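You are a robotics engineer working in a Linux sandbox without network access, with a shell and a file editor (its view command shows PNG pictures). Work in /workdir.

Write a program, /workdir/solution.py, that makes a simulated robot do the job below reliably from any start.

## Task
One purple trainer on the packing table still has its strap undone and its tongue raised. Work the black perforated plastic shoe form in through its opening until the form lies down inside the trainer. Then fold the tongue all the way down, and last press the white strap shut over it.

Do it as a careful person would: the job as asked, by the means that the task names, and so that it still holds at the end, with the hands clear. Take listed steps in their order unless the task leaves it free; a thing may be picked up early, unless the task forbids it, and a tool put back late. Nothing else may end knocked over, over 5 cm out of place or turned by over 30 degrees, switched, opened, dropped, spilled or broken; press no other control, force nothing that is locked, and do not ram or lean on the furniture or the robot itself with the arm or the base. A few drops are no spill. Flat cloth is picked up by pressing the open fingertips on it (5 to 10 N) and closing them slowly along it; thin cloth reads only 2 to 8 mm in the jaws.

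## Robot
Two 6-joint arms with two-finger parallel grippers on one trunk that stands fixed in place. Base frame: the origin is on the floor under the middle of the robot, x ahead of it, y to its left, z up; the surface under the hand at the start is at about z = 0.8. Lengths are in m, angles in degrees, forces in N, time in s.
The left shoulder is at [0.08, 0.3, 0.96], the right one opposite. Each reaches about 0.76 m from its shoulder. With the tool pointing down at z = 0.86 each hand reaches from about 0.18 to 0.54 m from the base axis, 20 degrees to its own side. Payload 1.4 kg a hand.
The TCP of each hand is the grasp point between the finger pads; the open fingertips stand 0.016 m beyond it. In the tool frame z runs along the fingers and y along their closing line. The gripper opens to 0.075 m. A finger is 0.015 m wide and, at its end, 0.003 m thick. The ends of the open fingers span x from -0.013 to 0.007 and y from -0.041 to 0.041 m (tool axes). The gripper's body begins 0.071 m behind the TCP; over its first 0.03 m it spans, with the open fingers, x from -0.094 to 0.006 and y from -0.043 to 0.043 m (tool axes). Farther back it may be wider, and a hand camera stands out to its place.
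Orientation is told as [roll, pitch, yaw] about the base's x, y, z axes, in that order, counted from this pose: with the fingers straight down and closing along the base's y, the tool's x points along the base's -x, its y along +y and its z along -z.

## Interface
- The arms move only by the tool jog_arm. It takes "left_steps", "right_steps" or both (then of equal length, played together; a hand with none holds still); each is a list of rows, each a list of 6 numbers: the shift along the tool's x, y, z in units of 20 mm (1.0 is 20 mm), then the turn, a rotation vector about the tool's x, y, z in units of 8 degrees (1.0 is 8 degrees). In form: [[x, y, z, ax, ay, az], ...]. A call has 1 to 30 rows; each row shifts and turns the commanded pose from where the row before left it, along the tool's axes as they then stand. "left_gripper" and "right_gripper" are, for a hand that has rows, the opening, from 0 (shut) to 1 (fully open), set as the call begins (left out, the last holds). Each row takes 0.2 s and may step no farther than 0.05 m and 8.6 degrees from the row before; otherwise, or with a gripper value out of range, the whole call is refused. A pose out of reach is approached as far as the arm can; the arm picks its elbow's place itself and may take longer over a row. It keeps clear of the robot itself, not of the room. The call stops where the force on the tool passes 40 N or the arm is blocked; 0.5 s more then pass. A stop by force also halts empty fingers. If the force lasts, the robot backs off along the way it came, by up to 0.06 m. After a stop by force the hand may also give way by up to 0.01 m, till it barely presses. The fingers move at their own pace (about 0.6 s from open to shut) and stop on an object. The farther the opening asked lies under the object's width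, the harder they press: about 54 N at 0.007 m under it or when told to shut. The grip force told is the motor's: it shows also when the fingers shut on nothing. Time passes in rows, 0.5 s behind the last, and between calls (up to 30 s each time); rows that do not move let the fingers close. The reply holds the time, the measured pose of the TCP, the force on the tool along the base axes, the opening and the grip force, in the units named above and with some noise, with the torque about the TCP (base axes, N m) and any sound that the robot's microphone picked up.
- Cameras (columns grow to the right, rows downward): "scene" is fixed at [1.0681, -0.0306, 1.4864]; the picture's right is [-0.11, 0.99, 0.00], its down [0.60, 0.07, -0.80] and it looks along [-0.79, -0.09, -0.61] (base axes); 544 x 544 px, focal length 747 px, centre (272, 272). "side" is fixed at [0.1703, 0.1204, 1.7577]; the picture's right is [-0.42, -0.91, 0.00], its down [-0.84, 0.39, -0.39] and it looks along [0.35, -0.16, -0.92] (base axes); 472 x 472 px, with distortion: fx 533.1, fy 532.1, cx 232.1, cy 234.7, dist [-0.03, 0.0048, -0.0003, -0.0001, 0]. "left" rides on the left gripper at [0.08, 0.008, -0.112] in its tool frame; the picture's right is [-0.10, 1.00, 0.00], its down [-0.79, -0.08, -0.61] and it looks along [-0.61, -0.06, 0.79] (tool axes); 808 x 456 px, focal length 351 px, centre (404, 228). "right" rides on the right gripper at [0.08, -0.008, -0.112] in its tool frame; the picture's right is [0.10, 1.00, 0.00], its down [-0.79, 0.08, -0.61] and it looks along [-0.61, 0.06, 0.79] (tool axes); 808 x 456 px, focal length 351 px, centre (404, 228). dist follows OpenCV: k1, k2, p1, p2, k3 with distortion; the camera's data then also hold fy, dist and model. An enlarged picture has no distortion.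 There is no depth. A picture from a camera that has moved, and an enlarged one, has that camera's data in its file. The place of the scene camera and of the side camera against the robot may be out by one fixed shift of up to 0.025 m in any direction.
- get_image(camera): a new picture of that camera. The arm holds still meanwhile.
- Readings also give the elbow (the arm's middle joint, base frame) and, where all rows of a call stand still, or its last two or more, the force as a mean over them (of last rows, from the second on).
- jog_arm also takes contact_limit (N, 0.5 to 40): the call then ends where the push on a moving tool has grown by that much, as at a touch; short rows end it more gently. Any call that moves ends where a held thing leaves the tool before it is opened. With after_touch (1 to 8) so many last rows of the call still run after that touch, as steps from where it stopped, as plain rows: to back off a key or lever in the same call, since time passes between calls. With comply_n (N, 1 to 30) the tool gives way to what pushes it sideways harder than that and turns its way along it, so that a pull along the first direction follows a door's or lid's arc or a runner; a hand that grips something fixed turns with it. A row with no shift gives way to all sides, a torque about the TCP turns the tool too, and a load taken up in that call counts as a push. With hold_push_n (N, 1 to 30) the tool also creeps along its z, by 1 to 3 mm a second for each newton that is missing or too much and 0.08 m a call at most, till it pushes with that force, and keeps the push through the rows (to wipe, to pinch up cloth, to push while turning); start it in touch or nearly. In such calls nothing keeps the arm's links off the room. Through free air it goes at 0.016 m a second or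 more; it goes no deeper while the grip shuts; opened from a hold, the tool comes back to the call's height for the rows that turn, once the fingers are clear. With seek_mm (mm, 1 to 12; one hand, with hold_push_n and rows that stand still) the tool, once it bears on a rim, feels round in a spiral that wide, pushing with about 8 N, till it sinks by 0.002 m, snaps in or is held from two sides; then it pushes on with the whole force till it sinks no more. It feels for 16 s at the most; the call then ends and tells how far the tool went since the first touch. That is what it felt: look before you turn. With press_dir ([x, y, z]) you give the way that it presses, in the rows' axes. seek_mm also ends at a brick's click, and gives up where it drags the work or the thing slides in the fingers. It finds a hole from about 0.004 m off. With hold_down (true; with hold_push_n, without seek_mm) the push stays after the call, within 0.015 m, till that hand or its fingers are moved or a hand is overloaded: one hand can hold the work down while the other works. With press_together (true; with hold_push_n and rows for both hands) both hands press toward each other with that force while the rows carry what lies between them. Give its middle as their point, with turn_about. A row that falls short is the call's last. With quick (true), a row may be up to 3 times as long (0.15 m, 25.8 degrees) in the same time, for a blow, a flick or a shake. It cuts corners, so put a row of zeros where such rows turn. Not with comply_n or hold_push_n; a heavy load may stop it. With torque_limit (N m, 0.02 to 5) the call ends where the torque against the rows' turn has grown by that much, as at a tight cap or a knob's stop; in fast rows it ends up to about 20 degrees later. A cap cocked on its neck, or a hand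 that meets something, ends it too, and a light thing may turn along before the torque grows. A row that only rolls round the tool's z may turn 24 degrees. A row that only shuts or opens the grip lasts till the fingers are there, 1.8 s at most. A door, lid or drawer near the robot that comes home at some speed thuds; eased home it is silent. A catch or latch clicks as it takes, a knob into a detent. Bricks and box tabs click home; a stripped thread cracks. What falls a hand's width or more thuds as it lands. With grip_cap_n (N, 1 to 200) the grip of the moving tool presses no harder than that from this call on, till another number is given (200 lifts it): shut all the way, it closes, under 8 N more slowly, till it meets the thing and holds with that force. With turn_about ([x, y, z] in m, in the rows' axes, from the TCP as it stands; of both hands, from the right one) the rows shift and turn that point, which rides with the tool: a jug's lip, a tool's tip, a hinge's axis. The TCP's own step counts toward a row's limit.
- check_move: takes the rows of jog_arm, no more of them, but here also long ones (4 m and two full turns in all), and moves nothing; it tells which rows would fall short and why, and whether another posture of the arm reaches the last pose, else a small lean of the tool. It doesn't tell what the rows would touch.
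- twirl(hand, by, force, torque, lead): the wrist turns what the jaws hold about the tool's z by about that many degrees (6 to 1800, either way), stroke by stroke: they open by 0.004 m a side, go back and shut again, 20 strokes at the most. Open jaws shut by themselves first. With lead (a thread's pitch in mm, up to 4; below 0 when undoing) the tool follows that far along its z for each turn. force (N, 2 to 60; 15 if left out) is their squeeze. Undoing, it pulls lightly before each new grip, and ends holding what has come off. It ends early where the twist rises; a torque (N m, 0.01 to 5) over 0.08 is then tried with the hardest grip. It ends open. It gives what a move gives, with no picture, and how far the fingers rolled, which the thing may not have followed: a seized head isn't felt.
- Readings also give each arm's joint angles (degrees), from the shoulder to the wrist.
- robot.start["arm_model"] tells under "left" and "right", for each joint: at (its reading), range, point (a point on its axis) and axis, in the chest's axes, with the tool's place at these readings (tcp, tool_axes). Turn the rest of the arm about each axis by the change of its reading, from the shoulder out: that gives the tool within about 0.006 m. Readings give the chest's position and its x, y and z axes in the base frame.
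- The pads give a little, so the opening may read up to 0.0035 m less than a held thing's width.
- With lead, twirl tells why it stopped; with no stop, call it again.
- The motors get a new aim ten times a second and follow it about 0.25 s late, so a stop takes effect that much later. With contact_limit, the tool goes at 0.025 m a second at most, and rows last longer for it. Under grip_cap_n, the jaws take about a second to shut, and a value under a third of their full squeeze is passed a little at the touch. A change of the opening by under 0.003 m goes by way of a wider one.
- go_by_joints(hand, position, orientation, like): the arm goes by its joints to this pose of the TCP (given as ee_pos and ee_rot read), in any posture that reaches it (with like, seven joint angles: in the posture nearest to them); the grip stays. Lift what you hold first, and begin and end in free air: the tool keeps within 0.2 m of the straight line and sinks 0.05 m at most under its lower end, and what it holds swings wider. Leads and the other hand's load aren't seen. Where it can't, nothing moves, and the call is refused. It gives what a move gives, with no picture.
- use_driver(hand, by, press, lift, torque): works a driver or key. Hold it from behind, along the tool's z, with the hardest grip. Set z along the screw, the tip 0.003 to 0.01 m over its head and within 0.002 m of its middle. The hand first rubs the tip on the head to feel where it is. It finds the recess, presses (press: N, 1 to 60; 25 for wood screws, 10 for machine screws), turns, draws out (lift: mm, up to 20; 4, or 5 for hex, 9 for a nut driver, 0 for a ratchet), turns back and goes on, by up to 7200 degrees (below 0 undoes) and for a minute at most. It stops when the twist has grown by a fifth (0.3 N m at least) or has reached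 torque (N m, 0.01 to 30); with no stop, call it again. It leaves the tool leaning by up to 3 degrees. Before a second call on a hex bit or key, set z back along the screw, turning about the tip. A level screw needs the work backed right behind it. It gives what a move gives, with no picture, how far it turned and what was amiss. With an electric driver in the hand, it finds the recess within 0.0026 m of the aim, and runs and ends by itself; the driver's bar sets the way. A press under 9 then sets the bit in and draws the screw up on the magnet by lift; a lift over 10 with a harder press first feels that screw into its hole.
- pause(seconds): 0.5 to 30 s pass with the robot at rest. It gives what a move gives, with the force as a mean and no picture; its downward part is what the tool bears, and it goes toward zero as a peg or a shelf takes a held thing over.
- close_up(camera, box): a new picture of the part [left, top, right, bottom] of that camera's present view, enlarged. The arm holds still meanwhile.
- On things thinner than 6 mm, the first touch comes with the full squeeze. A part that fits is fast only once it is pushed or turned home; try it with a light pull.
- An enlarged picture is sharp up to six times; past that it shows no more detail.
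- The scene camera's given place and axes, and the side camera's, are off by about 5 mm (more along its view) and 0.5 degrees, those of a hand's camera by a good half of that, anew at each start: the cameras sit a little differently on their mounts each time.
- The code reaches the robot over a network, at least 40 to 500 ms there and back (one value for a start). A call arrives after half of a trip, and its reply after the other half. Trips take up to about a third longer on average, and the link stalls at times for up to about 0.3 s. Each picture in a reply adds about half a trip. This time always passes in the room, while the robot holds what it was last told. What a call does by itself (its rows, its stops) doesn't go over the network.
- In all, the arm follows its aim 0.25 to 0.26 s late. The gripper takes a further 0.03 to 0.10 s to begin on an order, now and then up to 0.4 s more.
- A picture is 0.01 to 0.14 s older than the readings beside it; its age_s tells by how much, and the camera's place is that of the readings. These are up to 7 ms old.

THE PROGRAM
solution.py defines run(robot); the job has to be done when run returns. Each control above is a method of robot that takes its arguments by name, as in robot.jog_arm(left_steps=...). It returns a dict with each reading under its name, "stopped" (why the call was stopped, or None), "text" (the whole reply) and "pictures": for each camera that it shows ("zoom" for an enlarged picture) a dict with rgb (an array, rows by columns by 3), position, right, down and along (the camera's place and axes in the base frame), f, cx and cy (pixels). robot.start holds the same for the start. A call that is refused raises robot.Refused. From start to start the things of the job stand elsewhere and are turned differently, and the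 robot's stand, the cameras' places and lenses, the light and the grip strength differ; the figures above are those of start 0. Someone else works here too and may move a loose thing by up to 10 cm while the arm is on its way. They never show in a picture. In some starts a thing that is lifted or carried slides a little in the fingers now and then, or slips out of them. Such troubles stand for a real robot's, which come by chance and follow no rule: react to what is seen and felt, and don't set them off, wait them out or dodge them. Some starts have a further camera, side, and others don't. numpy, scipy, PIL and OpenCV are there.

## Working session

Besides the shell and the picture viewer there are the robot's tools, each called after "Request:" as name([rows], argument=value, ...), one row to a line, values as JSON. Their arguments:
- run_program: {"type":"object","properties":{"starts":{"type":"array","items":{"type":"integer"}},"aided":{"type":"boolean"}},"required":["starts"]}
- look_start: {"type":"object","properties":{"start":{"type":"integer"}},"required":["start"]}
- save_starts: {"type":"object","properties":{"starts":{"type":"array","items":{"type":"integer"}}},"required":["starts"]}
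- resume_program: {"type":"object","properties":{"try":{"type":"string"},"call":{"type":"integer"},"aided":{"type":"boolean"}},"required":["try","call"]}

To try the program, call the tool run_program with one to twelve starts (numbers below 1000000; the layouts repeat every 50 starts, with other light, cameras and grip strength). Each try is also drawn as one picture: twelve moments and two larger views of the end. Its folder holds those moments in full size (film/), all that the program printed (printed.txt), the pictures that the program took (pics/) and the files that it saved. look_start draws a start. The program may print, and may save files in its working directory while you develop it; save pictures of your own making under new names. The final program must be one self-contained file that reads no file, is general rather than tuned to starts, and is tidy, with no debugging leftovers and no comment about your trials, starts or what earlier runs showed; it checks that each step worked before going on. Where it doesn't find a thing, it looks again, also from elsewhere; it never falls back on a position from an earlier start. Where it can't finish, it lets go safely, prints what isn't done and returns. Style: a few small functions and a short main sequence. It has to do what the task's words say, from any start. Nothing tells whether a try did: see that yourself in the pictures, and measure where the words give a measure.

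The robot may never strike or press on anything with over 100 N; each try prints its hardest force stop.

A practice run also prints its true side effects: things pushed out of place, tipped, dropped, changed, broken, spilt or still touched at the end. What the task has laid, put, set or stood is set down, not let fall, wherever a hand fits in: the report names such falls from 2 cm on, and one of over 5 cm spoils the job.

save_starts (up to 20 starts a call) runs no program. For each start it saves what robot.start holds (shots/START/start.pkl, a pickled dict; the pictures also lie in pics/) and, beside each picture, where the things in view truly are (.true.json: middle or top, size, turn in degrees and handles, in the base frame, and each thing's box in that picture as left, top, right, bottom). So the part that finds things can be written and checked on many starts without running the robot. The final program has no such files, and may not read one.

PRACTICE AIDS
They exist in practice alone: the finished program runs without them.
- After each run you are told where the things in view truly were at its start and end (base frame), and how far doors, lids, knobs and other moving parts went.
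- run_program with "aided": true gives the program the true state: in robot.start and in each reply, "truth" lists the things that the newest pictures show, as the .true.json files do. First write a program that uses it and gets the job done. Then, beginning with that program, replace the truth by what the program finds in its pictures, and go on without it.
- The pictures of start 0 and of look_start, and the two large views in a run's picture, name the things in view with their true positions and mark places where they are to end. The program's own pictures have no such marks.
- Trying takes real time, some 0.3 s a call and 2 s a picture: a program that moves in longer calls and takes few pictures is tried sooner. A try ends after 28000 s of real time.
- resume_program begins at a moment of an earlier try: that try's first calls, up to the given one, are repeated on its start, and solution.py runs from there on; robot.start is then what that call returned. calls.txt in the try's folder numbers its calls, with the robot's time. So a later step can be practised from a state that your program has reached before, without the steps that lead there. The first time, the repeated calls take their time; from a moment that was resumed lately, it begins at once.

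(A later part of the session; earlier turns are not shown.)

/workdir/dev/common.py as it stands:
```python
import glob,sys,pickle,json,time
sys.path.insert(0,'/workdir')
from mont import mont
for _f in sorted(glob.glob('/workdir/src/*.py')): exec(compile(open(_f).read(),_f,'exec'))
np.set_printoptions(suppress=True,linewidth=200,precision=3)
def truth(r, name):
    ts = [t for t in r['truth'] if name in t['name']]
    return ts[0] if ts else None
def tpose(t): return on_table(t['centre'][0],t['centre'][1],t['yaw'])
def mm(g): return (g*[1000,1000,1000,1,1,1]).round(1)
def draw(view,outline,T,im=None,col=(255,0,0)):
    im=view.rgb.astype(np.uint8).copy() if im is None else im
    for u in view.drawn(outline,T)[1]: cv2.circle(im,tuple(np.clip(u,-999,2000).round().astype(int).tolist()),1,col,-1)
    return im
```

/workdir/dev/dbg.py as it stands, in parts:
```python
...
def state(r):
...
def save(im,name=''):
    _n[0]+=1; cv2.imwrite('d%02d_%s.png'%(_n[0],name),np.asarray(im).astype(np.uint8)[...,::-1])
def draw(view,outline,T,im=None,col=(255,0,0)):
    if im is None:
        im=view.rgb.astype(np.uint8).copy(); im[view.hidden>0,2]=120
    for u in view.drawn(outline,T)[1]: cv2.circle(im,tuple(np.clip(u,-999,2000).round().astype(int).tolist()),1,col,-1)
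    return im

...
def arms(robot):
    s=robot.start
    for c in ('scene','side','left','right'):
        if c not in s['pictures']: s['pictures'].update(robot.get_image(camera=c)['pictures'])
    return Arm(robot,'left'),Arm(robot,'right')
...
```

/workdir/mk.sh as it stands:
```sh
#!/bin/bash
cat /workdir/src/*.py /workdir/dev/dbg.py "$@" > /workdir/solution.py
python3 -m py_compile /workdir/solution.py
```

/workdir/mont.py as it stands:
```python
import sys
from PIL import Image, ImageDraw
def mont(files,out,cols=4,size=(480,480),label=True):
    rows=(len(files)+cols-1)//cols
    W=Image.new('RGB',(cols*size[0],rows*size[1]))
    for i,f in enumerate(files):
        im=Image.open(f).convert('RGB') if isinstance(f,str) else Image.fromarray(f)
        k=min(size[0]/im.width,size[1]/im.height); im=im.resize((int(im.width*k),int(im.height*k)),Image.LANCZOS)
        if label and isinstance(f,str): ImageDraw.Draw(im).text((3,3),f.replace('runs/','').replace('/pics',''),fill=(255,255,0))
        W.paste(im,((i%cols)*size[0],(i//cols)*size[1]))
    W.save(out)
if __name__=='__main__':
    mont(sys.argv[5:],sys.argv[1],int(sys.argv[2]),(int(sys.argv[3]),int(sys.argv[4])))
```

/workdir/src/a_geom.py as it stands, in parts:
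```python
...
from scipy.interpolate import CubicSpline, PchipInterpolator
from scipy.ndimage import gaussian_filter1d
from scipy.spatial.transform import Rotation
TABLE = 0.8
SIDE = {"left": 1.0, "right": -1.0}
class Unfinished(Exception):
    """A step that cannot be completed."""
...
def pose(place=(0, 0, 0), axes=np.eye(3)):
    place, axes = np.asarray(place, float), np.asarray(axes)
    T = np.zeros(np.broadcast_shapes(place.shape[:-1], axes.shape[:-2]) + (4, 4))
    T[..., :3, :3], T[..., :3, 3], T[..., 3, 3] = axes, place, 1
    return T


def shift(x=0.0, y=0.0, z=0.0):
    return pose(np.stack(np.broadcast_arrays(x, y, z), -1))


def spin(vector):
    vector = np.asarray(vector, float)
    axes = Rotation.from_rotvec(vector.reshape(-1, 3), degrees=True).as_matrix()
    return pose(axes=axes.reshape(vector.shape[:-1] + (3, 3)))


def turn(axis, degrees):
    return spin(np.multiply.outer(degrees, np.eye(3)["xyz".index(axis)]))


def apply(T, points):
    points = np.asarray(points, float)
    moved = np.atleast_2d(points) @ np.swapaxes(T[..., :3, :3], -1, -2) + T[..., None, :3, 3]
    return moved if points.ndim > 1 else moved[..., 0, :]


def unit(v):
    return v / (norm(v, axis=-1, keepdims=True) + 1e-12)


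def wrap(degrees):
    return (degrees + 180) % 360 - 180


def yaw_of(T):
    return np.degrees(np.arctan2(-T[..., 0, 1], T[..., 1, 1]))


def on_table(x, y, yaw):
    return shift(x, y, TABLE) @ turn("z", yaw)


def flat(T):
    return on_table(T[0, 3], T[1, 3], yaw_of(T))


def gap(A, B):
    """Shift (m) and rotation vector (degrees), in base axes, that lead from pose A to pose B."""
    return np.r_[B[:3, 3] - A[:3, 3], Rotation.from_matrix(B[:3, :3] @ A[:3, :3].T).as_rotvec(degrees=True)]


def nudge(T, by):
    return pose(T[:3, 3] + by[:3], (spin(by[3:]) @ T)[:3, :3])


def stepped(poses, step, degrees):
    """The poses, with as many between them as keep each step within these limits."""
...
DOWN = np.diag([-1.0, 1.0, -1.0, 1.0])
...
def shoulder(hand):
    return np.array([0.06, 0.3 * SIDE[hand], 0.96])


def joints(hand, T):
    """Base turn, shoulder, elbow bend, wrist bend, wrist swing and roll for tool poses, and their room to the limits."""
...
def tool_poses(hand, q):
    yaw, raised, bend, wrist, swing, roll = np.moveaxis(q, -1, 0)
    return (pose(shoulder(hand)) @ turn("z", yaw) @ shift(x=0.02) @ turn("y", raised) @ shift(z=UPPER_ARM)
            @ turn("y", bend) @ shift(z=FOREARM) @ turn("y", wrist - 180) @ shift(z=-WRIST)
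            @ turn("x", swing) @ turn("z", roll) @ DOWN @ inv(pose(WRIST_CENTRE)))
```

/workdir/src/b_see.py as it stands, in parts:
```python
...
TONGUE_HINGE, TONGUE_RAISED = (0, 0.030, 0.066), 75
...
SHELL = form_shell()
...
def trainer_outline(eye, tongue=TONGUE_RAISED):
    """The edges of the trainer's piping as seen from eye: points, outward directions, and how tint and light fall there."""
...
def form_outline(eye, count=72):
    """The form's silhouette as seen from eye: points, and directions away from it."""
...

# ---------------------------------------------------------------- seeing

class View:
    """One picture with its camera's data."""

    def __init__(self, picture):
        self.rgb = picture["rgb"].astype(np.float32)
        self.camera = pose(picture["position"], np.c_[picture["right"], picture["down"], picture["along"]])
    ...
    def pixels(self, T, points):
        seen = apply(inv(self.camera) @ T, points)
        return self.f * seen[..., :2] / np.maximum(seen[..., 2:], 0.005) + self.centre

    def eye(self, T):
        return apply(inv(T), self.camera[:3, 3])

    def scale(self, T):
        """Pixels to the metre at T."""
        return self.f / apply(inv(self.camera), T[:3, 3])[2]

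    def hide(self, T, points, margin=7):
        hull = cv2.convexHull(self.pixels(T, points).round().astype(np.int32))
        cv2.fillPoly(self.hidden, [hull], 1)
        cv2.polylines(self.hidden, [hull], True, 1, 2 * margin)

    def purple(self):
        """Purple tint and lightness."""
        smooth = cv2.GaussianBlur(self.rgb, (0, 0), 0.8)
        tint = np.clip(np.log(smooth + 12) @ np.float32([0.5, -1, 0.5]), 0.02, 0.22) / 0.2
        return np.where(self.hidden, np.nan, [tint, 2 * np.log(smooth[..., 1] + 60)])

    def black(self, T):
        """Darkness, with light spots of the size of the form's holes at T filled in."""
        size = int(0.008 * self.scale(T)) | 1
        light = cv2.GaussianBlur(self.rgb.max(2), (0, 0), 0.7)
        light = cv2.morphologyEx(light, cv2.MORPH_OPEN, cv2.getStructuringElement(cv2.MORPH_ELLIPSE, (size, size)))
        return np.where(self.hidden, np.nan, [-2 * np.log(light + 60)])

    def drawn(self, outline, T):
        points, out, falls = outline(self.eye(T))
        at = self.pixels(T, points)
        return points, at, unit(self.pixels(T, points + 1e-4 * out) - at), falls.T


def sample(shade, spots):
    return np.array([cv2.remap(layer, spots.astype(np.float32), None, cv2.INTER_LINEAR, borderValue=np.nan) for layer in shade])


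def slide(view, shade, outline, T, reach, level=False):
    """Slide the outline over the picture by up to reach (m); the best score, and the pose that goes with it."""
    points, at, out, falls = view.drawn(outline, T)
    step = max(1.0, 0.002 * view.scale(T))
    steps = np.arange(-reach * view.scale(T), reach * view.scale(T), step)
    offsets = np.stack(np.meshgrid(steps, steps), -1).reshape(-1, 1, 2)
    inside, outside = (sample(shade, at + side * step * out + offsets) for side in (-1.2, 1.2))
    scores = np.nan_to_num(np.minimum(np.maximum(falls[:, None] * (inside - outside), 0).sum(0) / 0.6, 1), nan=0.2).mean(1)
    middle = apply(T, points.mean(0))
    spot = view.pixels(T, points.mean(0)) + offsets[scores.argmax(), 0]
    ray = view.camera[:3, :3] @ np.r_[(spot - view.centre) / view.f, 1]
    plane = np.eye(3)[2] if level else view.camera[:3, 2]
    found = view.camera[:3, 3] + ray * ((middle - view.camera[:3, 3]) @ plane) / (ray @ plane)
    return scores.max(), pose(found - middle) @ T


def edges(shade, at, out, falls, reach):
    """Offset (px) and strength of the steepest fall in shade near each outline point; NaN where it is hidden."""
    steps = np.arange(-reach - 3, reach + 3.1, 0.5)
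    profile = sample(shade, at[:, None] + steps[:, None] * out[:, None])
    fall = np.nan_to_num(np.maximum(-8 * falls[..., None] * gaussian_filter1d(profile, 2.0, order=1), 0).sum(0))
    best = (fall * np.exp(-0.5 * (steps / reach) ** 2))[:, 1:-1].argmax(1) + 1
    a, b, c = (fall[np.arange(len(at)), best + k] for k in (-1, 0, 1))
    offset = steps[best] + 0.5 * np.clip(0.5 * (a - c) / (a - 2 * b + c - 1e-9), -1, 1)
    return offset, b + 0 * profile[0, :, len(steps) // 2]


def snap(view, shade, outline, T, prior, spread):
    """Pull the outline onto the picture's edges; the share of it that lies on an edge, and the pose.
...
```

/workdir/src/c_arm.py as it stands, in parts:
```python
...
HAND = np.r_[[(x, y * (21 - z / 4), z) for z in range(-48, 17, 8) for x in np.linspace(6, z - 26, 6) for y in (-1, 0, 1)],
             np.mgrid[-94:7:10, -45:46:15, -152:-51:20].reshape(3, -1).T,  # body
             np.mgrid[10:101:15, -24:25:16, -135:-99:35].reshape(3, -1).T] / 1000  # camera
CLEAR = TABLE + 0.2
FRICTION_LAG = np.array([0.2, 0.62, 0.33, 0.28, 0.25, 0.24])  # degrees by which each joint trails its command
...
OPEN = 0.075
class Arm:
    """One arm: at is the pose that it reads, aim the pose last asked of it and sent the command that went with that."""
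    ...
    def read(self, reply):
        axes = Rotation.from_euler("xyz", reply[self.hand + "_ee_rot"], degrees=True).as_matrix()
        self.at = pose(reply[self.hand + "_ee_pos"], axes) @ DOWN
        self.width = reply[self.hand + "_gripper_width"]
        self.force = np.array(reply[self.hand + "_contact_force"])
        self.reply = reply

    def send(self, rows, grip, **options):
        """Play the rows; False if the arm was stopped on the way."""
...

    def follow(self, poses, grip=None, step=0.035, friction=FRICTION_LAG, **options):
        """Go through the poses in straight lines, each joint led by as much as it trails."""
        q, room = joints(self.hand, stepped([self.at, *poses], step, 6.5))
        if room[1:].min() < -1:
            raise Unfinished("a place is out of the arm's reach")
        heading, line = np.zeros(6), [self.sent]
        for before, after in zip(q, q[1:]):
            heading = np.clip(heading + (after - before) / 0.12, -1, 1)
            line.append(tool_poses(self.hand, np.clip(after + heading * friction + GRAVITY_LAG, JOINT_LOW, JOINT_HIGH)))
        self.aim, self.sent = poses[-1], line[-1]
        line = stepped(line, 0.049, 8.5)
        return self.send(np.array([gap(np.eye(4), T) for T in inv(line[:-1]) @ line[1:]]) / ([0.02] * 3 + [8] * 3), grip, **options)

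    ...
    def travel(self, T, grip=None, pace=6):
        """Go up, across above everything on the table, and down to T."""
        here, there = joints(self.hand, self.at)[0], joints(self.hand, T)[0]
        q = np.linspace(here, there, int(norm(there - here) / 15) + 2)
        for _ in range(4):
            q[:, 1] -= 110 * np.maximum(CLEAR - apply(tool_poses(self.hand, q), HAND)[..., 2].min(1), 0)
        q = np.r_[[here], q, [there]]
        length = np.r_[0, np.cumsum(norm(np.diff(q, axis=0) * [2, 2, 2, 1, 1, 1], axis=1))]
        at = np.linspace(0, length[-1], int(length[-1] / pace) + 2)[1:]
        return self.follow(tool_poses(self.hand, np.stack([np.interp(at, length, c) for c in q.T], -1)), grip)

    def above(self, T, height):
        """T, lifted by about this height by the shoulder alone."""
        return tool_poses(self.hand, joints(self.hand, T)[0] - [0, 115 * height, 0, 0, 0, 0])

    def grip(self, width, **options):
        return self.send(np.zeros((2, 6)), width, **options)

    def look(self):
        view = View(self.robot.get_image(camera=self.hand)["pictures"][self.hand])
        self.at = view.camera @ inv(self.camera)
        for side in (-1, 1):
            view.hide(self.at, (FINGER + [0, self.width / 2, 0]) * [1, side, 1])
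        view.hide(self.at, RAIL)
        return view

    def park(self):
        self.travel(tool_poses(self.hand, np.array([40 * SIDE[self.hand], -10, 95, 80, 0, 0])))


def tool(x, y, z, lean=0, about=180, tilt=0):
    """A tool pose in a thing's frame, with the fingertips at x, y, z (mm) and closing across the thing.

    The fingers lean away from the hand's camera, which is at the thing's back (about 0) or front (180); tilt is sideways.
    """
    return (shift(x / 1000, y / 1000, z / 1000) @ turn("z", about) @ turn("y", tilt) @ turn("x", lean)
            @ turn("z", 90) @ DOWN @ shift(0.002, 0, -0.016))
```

```bash
cd /workdir && cat >> src/b_see.py <<'E'

def blobs(view, layer, height, count=3):
    """The places on the table's front part where this layer stands out most from what is round it."""
    x, y = np.mgrid[0.33:0.76:0.005, -0.48:0.4:0.005]
    top = sample([layer], view.pixels(np.eye(4), np.stack([x, y, 0 * x + TABLE + height], -1)))[0]
    seen = np.isfinite(top) * 1.0
    near, wide = (gaussian_filter(np.nan_to_num(top), s) / (gaussian_filter(seen, s) + 1e-9) for s in (3.5, 9))
    peaks = (near - wide) * seen
    peaks *= peaks == maximum_filter(peaks, 21)
    return [(x.flat[k], y.flat[k]) for k in np.argsort(-peaks, None)[:count] if peaks.flat[k] > 0.03]


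E
sed -i 's/^from scipy.ndimage import gaussian_filter1d/from scipy.ndimage import gaussian_filter, gaussian_filter1d, maximum_filter/' src/a_geom.py
cat > dev/t6.py <<'E'
exec(open('dev/common.py').read())
def search(v,kind):
    mid=on_table(.55,0,0)
    sh,ol,h,off=(v.purple(),trainer_outline,.07,.03) if kind=='right trainer' else (v.black(mid),form_outline,.015,0)
    c=[slide(v,sh,ol,on_table(x,y,yaw)@shift(y=off),.03,True) for x,y in blobs(v,sh[0],h) for yaw in range(0,360,12)]
    c.sort(key=lambda a:-a[0]); o=[]
    for s,T in c[:6]:
        b,T=snap(v,sh,ol,T,T,np.array([.01,.01,.002,.5,.5,8])); o.append((slide(v,sh,ol,T,1e-5)[0],b,T))
    return max(o,key=lambda a:a[0]+a[1],default=(0,0,mid))
for s in range(20):
    p=pickle.load(open(f'shots/{s}/start.pkl','rb')); o='%2d'%s
    th=sum((json.load(open(f))['things'] for f in glob.glob(f'shots/{s}/pics/*.true.json')),[])
    t0=time.time()
    for k in ('right trainer','form'):
        for c in ('side','scene'):
            a,b,T=search(View(p['pictures'][c]),k); g=mm(gap(tpose(truth({'truth':th},k)),T))
            o+=' | %.2f %.2f %4.0f %4.0f'%(a,b,norm(g[:2]),g[5])
    print(o,'%.0fs'%(time.time()-t0))
E
python3 dev/t6.py
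```

```text
 0 | 0.73 0.94   19   -2 | 0.88 0.92    8   -0 | 0.43 0.39  372 -139 | 0.86 0.78    9   -0 3s
 1 | 0.76 0.99   14    0 | 0.88 0.88   22   -0 | 0.78 0.83   14   -0 | 0.76 0.81   27    2 2s
 2 | 0.73 0.90   11    0 | 0.84 0.88   34   -0 | 0.96 0.90   12   -0 | 0.91 0.90   29    0 3s
 3 | 0.83 0.93    8   -0 | 0.60 0.64   11   -1 | 0.46 0.53  146    7 | 0.89 0.89    9    0 3s
 4 | 0.79 1.00    4   -0 | 0.88 0.93    8   -0 | 1.00 1.00    4    0 | 0.89 0.93   11    1 3s
 5 | 0.74 0.95    7    1 | 0.62 0.71    5    0 | 0.92 0.89    6    0 | 1.00 0.99    5    0 3s
 6 | 0.79 0.98    7    0 | 0.31 0.25   55   16 | 1.00 1.00    8    0 | 0.99 0.93   15    0 2s
 7 | 0.84 0.93    8   -0 | 0.49 0.53   20   -0 | 1.00 1.00    7    0 | 0.53 0.51  181    6 2s
 8 | 0.84 0.92   14    0 | 0.87 0.98   12    0 | 1.00 1.00   13    1 | 0.90 0.92   11    1 3s
 9 | 0.86 1.00   17    0 | 0.82 0.87   23   -1 | 0.94 0.93   15    0 | 0.95 0.96   17   -1 2s
10 | 0.84 0.99   14   -1 | 0.85 0.83   32   -1 | 1.00 0.99   15   -0 | 0.88 0.88   35   -0 3s
11 | 0.77 0.98   16   -0 | 0.84 0.91   10   -0 | 1.00 1.00   14   -0 | 0.90 0.90   10   -0 2s
12 | 0.68 0.81   16   -1 | 0.79 0.91   20    1 | 0.96 0.89   15   -1 | 0.97 0.97   22    0 2s
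13 | 0.86 0.99   14   -0 | 0.81 0.90   18   -0 | 1.00 1.00   14   -0 | 0.99 0.93   17    0 3s
14 | 0.79 1.00   14    0 | 0.82 0.95   29    1 | 1.00 1.00   15    0 | 0.87 0.99   29   -0 3s
15 | 0.83 0.99   12   -0 | 0.81 0.89   12   -1 | 1.00 1.00   13   -0 | 0.96 0.96   10   -1 2s
16 | 0.72 0.94   13    0 | 0.89 0.89   11   -1 | 1.00 1.00   14    1 | 0.90 0.90   11    0 3s
17 | 0.78 0.97   13    0 | 0.86 0.95   16   -1 | 1.00 1.00   12   -0 | 0.91 0.93   18   -1 3s
18 | 0.70 0.97   17    0 | 0.89 0.95    6   -0 | 1.00 1.00   18   -0 | 0.99 1.00    1    0 3s
19 | 0.72 0.95   11    1 | 0.90 0.96   21    0 | 1.00 1.00   11    1 | 0.88 0.95   20    0 3s
```

```bash
cd /workdir && mkdir -p old && cp -r src old/src1 && python3 - <<'E'
s=open('src/b_see.py').read()
# slide: always on the level of the guess
a=s.index('def slide('); b=s.index('def edges(')
s=s[:a]+'''def slide(view, shade, outline, T, reach):
    """Slide the outline over the picture by up to reach (m); the best score, and the pose that goes with it."""
    points, at, out, falls = view.drawn(outline, T)
    step = max(1.0, 0.002 * view.scale(T))
    count = int(reach * view.scale(T) / step)
    offsets = step * np.mgrid[-count:count + 1, -count:count + 1].T.reshape(-1, 1, 2)
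    inside, outside = (sample(shade, at + side * step * out + offsets) for side in (-1.2, 1.2))
    scores = np.nan_to_num(np.minimum(np.maximum(falls[:, None] * (inside - outside), 0).sum(0) / 0.6, 1), nan=0.2).mean(1)
    middle = apply(T, points.mean(0))
    spot = view.pixels(T, points.mean(0)) + offsets[scores.argmax(), 0]
    ray = view.camera[:3, :3] @ np.r_[(spot - view.centre) / view.f, 1]
    found = view.camera[:3, 3] + ray * (middle[2] - view.camera[2, 3]) / min(ray[2], -0.1)
    return scores.max(), pose(found - middle) @ T


'''+s[b:]
s=s.replace("return self.f / apply(inv(self.camera), T[:3, 3])[2]","return self.f / max(apply(inv(self.camera), T[:3, 3])[2], 0.05)")
s=s.replace("height, count=3)","height, count=5)")
s+='''def fit(view, thing, guesses, reach, spread):
    """The thing's best pose near one of the guesses, and the share of its outline that the picture bears out."""
    shade = thing.shade(view, guesses[0])
    for reach, keep in ((reach, 9), (0.008, 4)):
        scored = sorted((slide(view, shade, thing.outline, T, reach) for T in guesses), key=lambda found: -found[0])
        guesses = [T for _, T in scored[:keep]]
    return max((snap(view, shade, thing.outline, T, T, spread) for T in guesses), key=lambda found: found[0])


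def search(view, thing):
    """Look for the thing anywhere in the picture, lying in any way."""
    spots = blobs(view, thing.shade(view, on_table(0.55, 0, 0))[0], thing.middle[2])
    guesses = [on_table(x, y, yaw) @ shift(y=-thing.middle[1]) @ rest
               for x, y in spots for yaw in range(0, 360, 12) for rest in thing.rests]
    return fit(view, thing, guesses, 0.03, LEVEL) if guesses else (0, None)


'''
s=s.replace('''# ---------------------------------------------------------------- seeing

''','''# ---------------------------------------------------------------- seeing

LEVEL = np.array([0.01, 0.01, 0.002, 0.5, 0.5, 8])
LOOSE = np.array([0.01, 0.01, 0.01, 3, 3, 5])


''')
open('src/b_see.py','w').write(s)
E
grep -h "form" runs/017_start18/log.txt | tail -4; grep -o "small shoe form[^}]*" runs/017_start18/*.json 2>/dev/null | head; ls runs/017_start18
```

```text
114s [ -0. -14.  88.] lag [-1.8  1.2 -1.2] w 0.0 F [6. 1. 0.]  | shoe [0.527, -0.244, 0.852] 81.0 t0 form [ 56. -56.  13.] y-180 t153 [0.778, 0.848]
115s [-0. -8. 80.] lag [-0.4  0.6 -0.6] w 0.0 F [5. 0. 0.]  | shoe [0.527, -0.244, 0.852] 81.0 t0 form [ 56. -56.  13.] y-180 t153 [0.778, 0.848]
117s open lag [1.  0.8 2.2] w 0.0561 F [ 4.  1. -0.]  | shoe [0.526, -0.245, 0.852] 81.0 t0 form [ 59. -57.  13.] y-180 t156 [0.778, 0.848] co 28.0 ci 15.6
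119s out lag [-5.3  1.  -8.2] w 0.0563 F [-11.  -1.  -4.]  | shoe [0.517, -0.241, 0.907] 82.0 t8 form [ 64. -66.   9.] y177 t169 [0.781, 0.837] co 28.0 ci 16.1
calls.txt
d01_f.png
d02_f.png
d03_.png
d04_.png
d05_s.png
d06_s.png
d07_.png
d08_.png
d09_f.png
d10_f.png
d11_h.png
d12_s.png
d13_s.png
d14_.png
d15_.png
d16_.png
d17_.png
d18_.png
d19_.png
d20_.png
d21_.png
d22_.png
d23_scene.png
d24_out.png
film
film.png
log.txt
pics
printed.txt
solution.py
```

```bash
cd /workdir && python3 - <<'E'
s=open('src/c_arm.py').read()
s=s.replace('''        q, room = joints(self.hand, stepped([self.at, *poses], step, 6.5))
        if room[1:].min() < -1:
            raise Unfinished("a place is out of the arm's reach")
''','''        q = [joints(self.hand, self.at)[0]] + [self.posture(T) for T in stepped([self.at, *poses], step, 6.5)[1:]]
''')
s=s.replace('''    def follow(self,''','''    def posture(self, T):
        """The joint angles for T, with the fingers leaning outward by as little as the reach demands."""
        across = unit(np.cross(T[:3, 3] - shoulder(self.hand), (0, 0, 1)))
        q, room = joints(self.hand, pose(T[:3, 3], (spin(np.outer(np.arange(25), across)) @ T)[:, :3, :3]))
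        if room.max() < 0:
            raise Unfinished("a place is out of the arm's reach")
        return q[np.argmax(room >= min(2, room.max()))]

    def follow(self,''')
s=s.replace("self.aim, self.sent = poses[-1], line[-1]","self.aim, self.sent = tool_poses(self.hand, q[-1]), line[-1]")
s=s.replace("joints(self.hand, self.at)[0], joints(self.hand, T)[0]\n","joints(self.hand, self.at)[0], self.posture(T)\n")
s=s.replace("tool_poses(self.hand, joints(self.hand, T)[0] - [0","tool_poses(self.hand, self.posture(T) - [0")
s=s.replace('''    def park(self):
        self.travel(tool_poses(self.hand, np.array([40 * SIDE[self.hand], -10, 95, 80, 0, 0])))
''','''    def park(self, outward=40):
        """Fold back, high up, with the camera looking out over the table."""
        T = tool_poses(self.hand, np.array([outward * SIDE[self.hand], -18, 95, 78, 0, 0]))
        if norm(gap(self.at, T)[:3]) > 0.03:
            self.travel(T)
''')
s=s.replace('''        return self.send(np.zeros((2, 6)), width, **options)''','''        self.send(np.zeros((2, 6)), width, **options)
        self.send(np.zeros((2, 6)), None)''')
s=s.replace("@ DOWN @ shift(0.002, 0, -0.016))","@ DOWN @ inv(pose(FINGERTIPS)))")
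s=s.replace("CLEAR = TABLE","FINGERTIPS = (-0.002, 0, 0.016)\nCLEAR = TABLE")
s=s.replace('''    def look(self):''','''    def tips(self, T):
        """Where the fingertips are in the frame T (mm)."""
        return 1000 * apply(inv(T) @ self.at, FINGERTIPS)

    def look(self):''')
open('src/c_arm.py','w').write(s)
E
cat > src/d_plan.py <<'E'
# ---------------------------------------------------------------- the two things

class Form:
    name, middle = "shoe form", (0, 0, 0.015)
    rests = np.eye(4), shift(z=0.009) @ turn("x", -11) @ turn("y", 180) @ shift(z=-0.018)  # upright, on its back
    hub = on_table(0.51, 0.05, 0)
    jaws, held = 0.072, (0.046, 0.058)
    pose = None

    def shade(self, view, T):
        return view.black(T)

    def outline(self, eye):
        return form_outline(eye)

    def grips(self):
        """Grips across the widest part, and what each costs."""
        lean, about, tilt = np.mgrid[-20:41:10, 0:181:180, -20:21:5].reshape(3, -1)
        height = 8 * abs(np.sin(np.radians(lean))) + 36 * abs(np.sin(np.radians(tilt)))
        return tool(0, 3, height, lean, about, tilt), (lean / 30) ** 2 + (tilt / 5) ** 2

    def close_on(self, arm, T):
        """The sides slope, so only a light grip with the fingertips down on the table holds."""
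        arm.follow([arm.above(T, 0.018), T, shift(z=-0.012) @ T], step=0.005)
        arm.follow([shift(z=arm.at[2, 3] - T[2, 3] - 0.002) @ T])
        arm.grip(0, grip_cap_n=8)


class Trainer:
    name, middle = "trainer", (0, -0.03, 0.07)
    rests = (np.eye(4),)
    hub = on_table(0.51, -0.25, 0)
    jaws, held = 0.032, (0.003, 0.022)
    raised_parts = (((-32, 24, 0), (32, 58, 130)), ((-96, -16, 60), (-58, 22, 182)))  # boxes round tongue and strap (mm)
    pose = home = None
    tongue, strap_shut = TONGUE_RAISED, False

    def shade(self, view, T):
        return view.purple()

    def outline(self, eye):
        return trainer_outline(eye, self.tongue)

    def grips(self):
        """Pinches of the collar at either side or at the heel, and what each costs."""
        lean, about, askew, at = np.mgrid[0:51:10, 0:181:180, -15:16:5, 0:3].reshape(4, -1)
        x, y, z, facing, slope, dislike = np.array([(-26, -60, 63, 6, 12, 0), (0, -99, 82, 90, 0, 6), (26, -60, 63, 174, 12, 0)])[at].T
        grips = tool(x, y, z, lean, about + facing, askew + np.where(about, -slope, slope))
        hand = 1000 * apply(grips, HAND)
        touches = np.any([((hand > low) & (hand < high)).all(-1).any(-1) for low, high in self.raised_parts], 0)
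        free = self.strap_shut | (~touches & ((lean < 45) | (at == 1)))
        return grips[free], (((lean - 20) / 15) ** 2 + (askew / 7) ** 2 + dislike)[free]

    def close_on(self, arm, T):
        arm.follow([arm.above(T, 0.02), shift(z=-0.003) @ T], step=0.006)
        arm.grip(0, grip_cap_n=15)
        if self.home is None:
            self.home = flat(self.pose)


def plan_slide(hand, start, goal, hub, grips, cost):
    """The price, grip and path that get a thing farthest from start toward goal; it is turned at hub."""
    plans = []
    spare = wrap(yaw_of(goal) - yaw_of(start))
    for angle in (spare, spare - np.copysign(360, spare)):
        turning = on_table(hub[0, 3], hub[1, 3], yaw_of(start) + np.linspace(0, angle, 4))
        path = stepped([start, *turning, goal], 0.015, 6)
        room = joints(hand, path @ grips[:, None])[1]
        good = np.cumprod(room > 8, 1)
        price = 100 * (len(path) - good.sum(1)) + cost + len(path) / 20 + 20 / np.where(good, room, 99).min(1)
        plans += [(price[k], grips[k], path[:good[k].sum()]) for k in np.flatnonzero(good[:, 1])]
    return min(plans, key=lambda plan: plan[0], default=(np.inf, None, None))


E
cat > dev/t7.py <<'E'
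exec(open('dev/common.py').read())
W=on_table(.495,-.32,10); rng=np.random.default_rng(0)
t=Trainer()
for x,y in ((.45,-.1),(.52,-.03),(.57,-.15),(.6,-.05),(.62,-.2),(.65,-.1),(.68,-.1)):
  for shut in (False,True):
    t.strap_shut=shut; gs=t.grips(); o=''
    for yaw in range(-180,180,20):
        H=on_table(x,y,yaw); a,b=(W,H) if shut else (H,W)
        p,G,path=plan_slide('right',a,b,t.hub,*gs)
        o+='   --- ' if G is None else ' %s%2d/%-2d'%('H' if G[1,3]<-.085 else 's',norm(gap(path[-1],b)[:3])*100,abs(gap(path[-1],b)[5])/10)
    print(x,y,int(shut),o)
G=tool(0,0,4,-35)
for x,y in ((.5,-.02),(.5,0),(.49,-.01)):
    yaw=np.arange(-180,180,4); q,room=joints('right',on_table(x,y,yaw)@G)
    print(x,y,[(int(a),int(b)) for a,b in zip(yaw[room>0],room[room>0])])
E
python3 dev/t7.py
```

```text
0.45 -0.1 0  s 0/0  s 0/0  s 0/0  s 0/0  s 0/0  s 0/0  s 0/0  s 0/0  s 0/0  s 0/0  s 0/0  s 0/0  s 0/0  s 0/0  s 0/0  s 0/0  s 0/0  s 0/0 
0.45 -0.1 1  s 0/0  s 0/0  s 0/0  s 0/0  s 0/0  s 0/0  s 0/0  s 0/0  s 0/0  s 0/0  s 0/0  s 0/0  s 0/0  s 0/0  s 0/0  s 0/0  s 0/0  s 0/0 
0.52 -0.03 0  s 0/0  s 0/0  s 7/1  s 0/0  s 0/0  s 0/0  s 0/0  s 0/0  s 0/0  s 0/0  s 0/0  s 0/0  s 0/0  H 0/0  s 0/0  s 0/0  s 0/0  s 0/0 
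0.52 -0.03 1  s 0/0  s 0/0  s 4/0  s 0/0  s 0/0  s 0/0  s 0/0  s 0/0  s 0/0  s 0/0  s 0/0  s 0/0  s 0/0  s 0/0  s 0/0  s 0/0  s 0/0  s 0/0 
0.57 -0.15 0  s 0/0  s 7/1  s 1/0  s 0/0  s 0/0  s 0/0  s 0/0  s 0/0  s 0/0  s 0/0  s 0/0  s 0/0  s 0/0  s 0/0  s 0/0  s 0/0  s 0/0  s 0/0 
0.57 -0.15 1  s 0/0  s 2/0  s 1/0  s 0/0  s 0/0  s 0/0  s 0/0  s 0/0  s 0/0  s 0/0  s 0/0  s 0/0  s 0/0  s 0/0  s 0/0  s 0/0  s 0/0  s 0/0 
0.6 -0.05 0  H 7/9  H 7/9  s 7/3  s 7/1  s 1/0  s 0/0  s 0/0  s 0/0  s 0/0  H 0/0  s 0/0  H 0/0  H 0/0    ---    ---    ---    ---    --- 
0.6 -0.05 1  s 2/0  s10/0  s10/0  s 7/0  s 2/0  s 0/0  s 0/0  s 0/0  s 0/0  s 0/0  s 0/0  s 0/0  s 0/0  s 0/0  s 0/0  s 0/0  s 0/0  s 0/0 
0.62 -0.2 0  s 7/3  s 7/3  s 7/0  s 0/0  s 0/0  s 0/0  s 0/0  s 0/0  s 0/0  s 0/0  s 0/0  H 0/0  H 0/0    ---    ---    ---  H 7/9  H 7/8 
0.62 -0.2 1  s 2/0  s 6/0  s 4/0  s 0/0  s 0/0  s 0/0  s 0/0  s 0/0  s 0/0  s 0/0  s 0/0  s 0/0  s 0/0  s 0/0  s 0/0  s 0/0  s 0/0  s 0/0 
0.65 -0.1 0  H 7/9  H 7/9  s 7/3  s 7/1  s 2/0  H 0/0  H 0/0  H 0/0  H 0/0  s 0/0  H 0/0  H 0/0    ---    ---    ---    ---    ---    --- 
0.65 -0.1 1  s 7/0  s13/0  s11/0  s 7/0  s 4/0  H 0/0  H 0/0  s 0/0  s 0/0  s 0/0  H 0/0  H 0/0  s 0/0  s 0/0  s 0/0  s 0/0  s 0/0  s 2/0 
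0.68 -0.1 0  H 7/9  H 7/9  s 7/4  s 7/2  s 7/0  s 2/0  H 0/0  H 0/0  H 0/0  H 0/0  H 0/0    ---    ---    ---    ---    ---    ---    --- 
0.68 -0.1 1  s11/0  s17/0  s14/0  s 9/0  s 7/0  H 1/0  H 0/0  H 0/0  H 0/0  H 0/0  H 0/0  H 1/0  s 1/0  s 1/0  s 1/0  s 2/0  s 4/0  s 5/0 
0.5 -0.02 [(-140, 5), (-136, 18), (-132, 27), (-128, 22), (-124, 17), (-120, 12), (-116, 7), (-112, 2), (-4, 1), (0, 6), (4, 11), (8, 16), (12, 21), (16, 26), (20, 21), (24, 8)]
0.5 0 [(-136, 2), (-132, 15), (-128, 24), (-124, 19), (-120, 14), (-116, 9), (-112, 4), (0, 3), (4, 9), (8, 14), (12, 19), (16, 24), (20, 17), (24, 4)]
0.49 -0.01 [(-140, 3), (-136, 16), (-132, 25), (-128, 24), (-124, 20), (-120, 14), (-116, 9), (-112, 4), (0, 4), (4, 9), (8, 14), (12, 20), (16, 24), (20, 25), (24, 16), (28, 3)]
```

```bash
cd /workdir && python3 - <<'E'
s=open('src/d_plan.py').read()
s=s[:s.index('def plan_slide')]+'''def plan_slide(hand, start, goal, hub, grips, cost):
    """The price, grip and path that get a thing farthest from start toward goal; it is turned, or left for a new grip, at hub."""
    plans = []
    spare = wrap(yaw_of(goal) - yaw_of(start))
    for angle in (spare, spare - np.copysign(360, spare)):
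        stops = [start, *on_table(hub[0, 3], hub[1, 3], yaw_of(start) + np.linspace(0, angle, 4))]
        path = stepped([*stops, goal], 0.015, 6)
        room = joints(hand, path @ grips[:, None])[1]
        good = np.cumprod(room > 8, 1)
        if not near(start, stops[-1], 0.04, 20):
            good[:, len(stepped(stops, 0.015, 6)):] *= good[:, -1:]
        price = 100 * (len(path) - good.sum(1)) + cost + len(path) / 20 + 20 / np.where(good, room, 99).min(1)
        plans += [(price[k], grips[k], path[:good[k].sum()]) for k in np.flatnonzero(good[:, 2])]
    return min(plans, key=lambda plan: plan[0], default=(np.inf, None, None))


'''
open('src/d_plan.py','w').write(s)
s=open('src/a_geom.py').read()
s=s.replace('''def nudge(''','''def near(A, B, distance, degrees):
    """Whether two poses are this close, seen from above."""
    return norm(A[:2, 3] - B[:2, 3]) < distance and abs(wrap(yaw_of(A) - yaw_of(B))) < degrees


def nudge(''')
open('src/a_geom.py','w').write(s)
E
cat > src/e_job.py <<'E'
# ---------------------------------------------------------------- finding things and sliding them about

class Cell:
    """The robot's arms and what is known of the two things."""

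    def __init__(self, robot):
        self.robot = robot
        self.left, self.right = Arm(robot, "left"), Arm(robot, "right")
        self.form, self.trainer = Form(), Trainer()

    def park(self, but=None):
        for arm in (self.left, self.right):
            if arm is not but:
                arm.park()

    def views(self):
        """Pictures of the table from one place after another."""
        self.park()
        for camera in ("side", "scene"):
            if camera in self.robot.start["pictures"]:
                yield View(self.robot.get_image(camera=camera)["pictures"][camera])
        for arm, outward in ((self.right, 0), (self.right, -35), (self.left, -10), (self.left, -45)):
            self.park(but=arm)
            arm.park(outward)
            yield arm.look()


def find(cell, thing):
    for view in cell.views():
        share, T = search(view, thing)
        if share > 0.62:
            thing.pose = T
            return
    raise Unfinished(f"the {thing.name} is nowhere to be seen")


def look_at(arm, thing, view=None, enough=0.5):
    """Correct the thing's pose by the hand's camera, which also takes out the hand's own error."""
    guesses = [shift(z=z) @ nudge(thing.pose, np.r_[0, 0, 0, 0, 0, yaw]) for z in (0, -0.012, 0.012) for yaw in (0, -10, 10)]
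    share, T = fit(view or arm.look(), thing, guesses, 0.035, LOOSE)
    thing.pose = T if share > enough else None
    if thing.pose is None:
        raise Unfinished(f"the {thing.name} is not where it was")


def grasp(arm, thing, grip):
    arm.travel(arm.above(thing.pose @ grip, 0.06), thing.jaws)
    look_at(arm, thing)
    arm.reach(arm.above(thing.pose @ grip, 0.035))
    look_at(arm, thing)
    thing.close_on(arm, thing.pose @ grip)
    if not thing.held[0] < arm.width < thing.held[1]:
        raise Unfinished(f"the fingers missed the {thing.name}")


def bring(cell, thing, goals, distance, degrees):
    """Slide the thing over the table to one of the goals."""
    if thing.pose is None:
        find(cell, thing)
    for _ in range(5):
        if any(near(thing.pose, goal, distance, degrees) for goal in goals):
            return
        plans = [(*plan_slide(arm.hand, flat(thing.pose), goal, thing.hub, *thing.grips()), arm)
                 for arm in (cell.left, cell.right) for goal in goals]
        _, grip, path, arm = min(plans, key=lambda plan: plan[0])
        if grip is None:
            raise Unfinished(f"the {thing.name} is out of reach")
        cell.park(but=arm)
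        grasp(arm, thing, grip)
        held, hold = inv(arm.at) @ thing.pose, inv(flat(thing.pose)) @ arm.at
        arm.follow([*(shift(z=0.003) @ path @ hold), path[-1] @ hold], step=0.02)
        thing.pose = arm.at @ held
        arm.grip(thing.jaws)
        arm.follow([arm.above(arm.at, 0.05)], step=0.01)
        look_at(arm, thing)
    raise Unfinished(f"the {thing.name} does not get to its place")


# ---------------------------------------------------------------- the job

WORK_PLACE = on_table(0.495, -0.32, 10)  # side-on to the right arm, whose wrist then swings along the trainer
PICK_PLACES = on_table(0.495, -0.015, np.array([14, -128]))
CARRY_GRIP = tool(0, 0, 4, -35)  # the fingers' sloped edges lie along the form's rim

# Fingertip paths in the trainer's frame: x, y, z (mm) and the fingers' lean toward the heel.
VIEWPOINT = (0, -35, 165, 20)
ENTRY = [(0, -56, 130, 25), (0, -43, 102, 25), (0, -37, 88, 22), (0, -32, 76, 17), (0, -25, 64, 10), (0, -19, 50, 4)]
TONGUE_SWEEP = [(0, 72, 165, 12), (0, 72, 118, 10), (0, 25, 118, 10), (0, 5, 110, 10), (0, -9, 98, 10), (0, -12, 70, 10)]
STRAP_SWEEP = [(-20, -45, 200, 20), (-120, 3, 200, 20), (-115, 3, 125, 20), (-50, 3, 125, 20), (-30, 3, 120, 20),
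               (-10, 3, 110, 20), (5, 3, 100, 20), (12, 3, 90, 20), (14, 3, 62, 20)]


def trace(cell, points, grip=None, step=0.006):
    if not cell.right.follow([cell.trainer.pose @ tool(*point) for point in points], grip, step):
        raise Unfinished("the arm was stopped: " + cell.right.reply["stopped"])


def ready_trainer(cell):
    """Have the trainer at the work place, and the right hand looking down on it."""
    bring(cell, cell.trainer, [WORK_PLACE], 0.025, 12)
    cell.park(but=cell.right)
    cell.right.travel(cell.trainer.pose @ tool(*VIEWPOINT), OPEN)
    look_at(cell.right, cell.trainer)
    if not near(cell.trainer.pose, WORK_PLACE, 0.04, 18):
        raise Unfinished("the trainer is not at the work place")


def insert_form(cell):
    arm, form, trainer = cell.right, cell.form, cell.trainer
    ready_trainer(cell)
    bring(cell, form, PICK_PLACES, 0.02, 8)
    cell.park(but=arm)
    grasp(arm, form, CARRY_GRIP)
    form.pose = None
    if not arm.travel(trainer.pose @ tool(*VIEWPOINT), pace=4) or arm.width < form.held[0]:
        raise Unfinished("the shoe form slipped from the fingers")
    view = arm.look()
    view.hide(arm.at @ inv(CARRY_GRIP), SHELL)
    look_at(arm, trainer, view, 0.4)
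    arm.reach(trainer.pose @ tool(*ENTRY[0]))
    trace(cell, ENTRY[1:], step=0.003)
    arm.grip(arm.width + 0.005)
    trace(cell, [(0, -22, 74, 5)])
    arm.grip(0.02)
    trace(cell, [(0, -30, 110, 10)])


def fold_tongue(cell):
    ready_trainer(cell)
    trace(cell, TONGUE_SWEEP, 0.02)
    cell.trainer.tongue = 0
    trace(cell, [(0, -12, 120, 10)])


def press_strap(cell):
    ready_trainer(cell)
    trace(cell, STRAP_SWEEP[:3], 0, 0.02)
    trace(cell, STRAP_SWEEP[3:])
    cell.trainer.strap_shut = True
    trace(cell, [(14, 3, 130, 20)])


def put_trainer_back(cell):
    if cell.trainer.home is not None:
        bring(cell, cell.trainer, [cell.trainer.home], 0.02, 12)


def attempt(step, cell, tries=4):
    """Do the step; after a mishap let go, back off and begin it anew."""
    for _ in range(tries):
        try:
            step(cell)
            return True
        except Unfinished as mishap:
            print(f"{step.__name__}: {mishap}")
            for arm in (cell.left, cell.right):
                arm.grip(arm.width + 0.015)
            cell.park()
    return False


def run(robot):
    cell = Cell(robot)
    steps = [insert_form, fold_tongue, press_strap, put_trainer_back]
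    while steps and attempt(steps[0], cell):
        steps.pop(0)
    cell.park()
    if steps:
        print("Not done:", ", ".join(step.__name__ for step in steps))
E
cat > dev/hook.py <<'E'

# ---- debug hooks
_last={}
print0=print
import builtins
def P(*a): builtins.print(*a, file=_log, flush=True)
def print(*a): P('!!',*a); builtins.print(*a)
_send=Arm.send
import sys
def _send2(self,rows,grip,**o):
    ok=_send(self,rows,grip,**o); _last['r']=self.reply
    f=sys._getframe(1); names=[]
    while f and len(names)<3: names.append(f.f_code.co_name); f=f.f_back
    if 'park' in names and ok: return ok
    if names[0]=='grip' and grip is not None: return ok
    st=state(self.reply); 
    if st!=_last.get('st') or not ok or names[0]=='grip' or 'trace' in names:
        c=_last.get('cell'); tip=self.tips(c.trainer.pose).round() if 'trace' in names and c.trainer.pose is not None else mm(gap(self.aim,self.at))[:3]
        P('%.0fs'%self.reply['time_s'],self.hand[0],'<'.join(n for n in names if n!='follow'),tip,'w%.0f'%(self.width*1e3),'F%.0f'%self.force[2],(self.reply['stopped'] or '')[:70],'|',st if st!=_last.get('st') else '')
    _last['st']=st
    return ok
Arm.send=_send2
_fit=fit
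def fit(view,thing,guesses,reach,spread):
    s,T=_fit(view,thing,guesses,reach,spread)
    t=truth(_last.get('r',{}),'form' if 'form' in thing.name else 'right trainer')
    P('   see',thing.name,'%.2f'%s,mm(gap(tpose(t),T)) if t else (T[:3,3].round(3),yaw_of(T).round(),T[2,2].round(2)))
    save(draw(view,thing.outline,T),thing.name[-4:]); return s,T
_init=Cell.__init__
def _init2(self,robot):
    arms(robot); _init(self,robot); _last['cell']=self
Cell.__init__=_init2
E
sed -i "s/        if c not in s\['pictures'\]: s\['pictures'\].update(robot.get_image(camera=c)\['pictures'\])/        try:\n            if c not in s['pictures']: s['pictures'].update(robot.get_image(camera=c)['pictures'])\n        except robot.Refused: pass/" dev/dbg.py
./mk.sh dev/hook.py; python3 dev/t7.py | head -14 | tail -8
```

```text
0.6 -0.05 0  H 7/9  H 7/9  s 7/3  s 7/1  s 7/0  s 0/0  s 0/0  s 0/0  s 0/0  H 0/0  s 0/0  H 0/0  H 0/0    ---    ---    ---    ---    --- 
0.6 -0.05 1  s21/0  s21/0  s21/0  s21/0  s21/0  s 0/0  s 0/0  s 0/0  s 0/0  s 0/0  s 0/0  s 0/0  s 0/0  s 0/0  s 0/0  s 0/0  s 0/0  s 0/0 
0.62 -0.2 0  s 7/3  s 7/3  s 7/0  s 0/0  s 0/0  s 0/0  s 0/0  s 0/0  s 0/0  s 0/0  s 0/0  H 0/0  H 0/0    ---    ---    ---  H 7/9  H 7/8 
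0.62 -0.2 1  s12/0  s12/0  s12/0  s 0/0  s 0/0  s 0/0  s 0/0  s 0/0  s 0/0  s 0/0  s 0/0  s 0/0  s 0/0  s 0/0  s 0/0  s 0/0  s 0/0  s 0/0 
0.65 -0.1 0  H 7/9  H 7/9  s 7/3  s 7/1  s 7/0  H 0/0  H 0/0  H 0/0  H 0/0  s 0/0  H 0/0  H 0/0    ---    ---    ---    ---    ---    --- 
0.65 -0.1 1  s20/0  s20/0  s20/0  s20/0  s20/0  H 0/0  H 0/0  s 0/0  s 0/0  s 0/0  H 0/0  H 0/0  s 0/0  s 0/0  s 0/0  s 0/0  s 0/0  s20/0 
0.68 -0.1 0  H 7/9  H 7/9  s 7/4  s 7/2  s 7/0  s 7/0  H 0/0  H 0/0  H 0/0  H 0/0  H 0/0    ---    ---    ---    ---    ---    ---    --- 
0.68 -0.1 1  s22/0  s22/0  s22/0  s22/0  s22/0  s22/0  H 0/0  H 0/0  H 0/0  H 0/0  H 0/0  s22/0  s22/0  s22/0  s22/0  s22/0  s22/0  s22/0 
```

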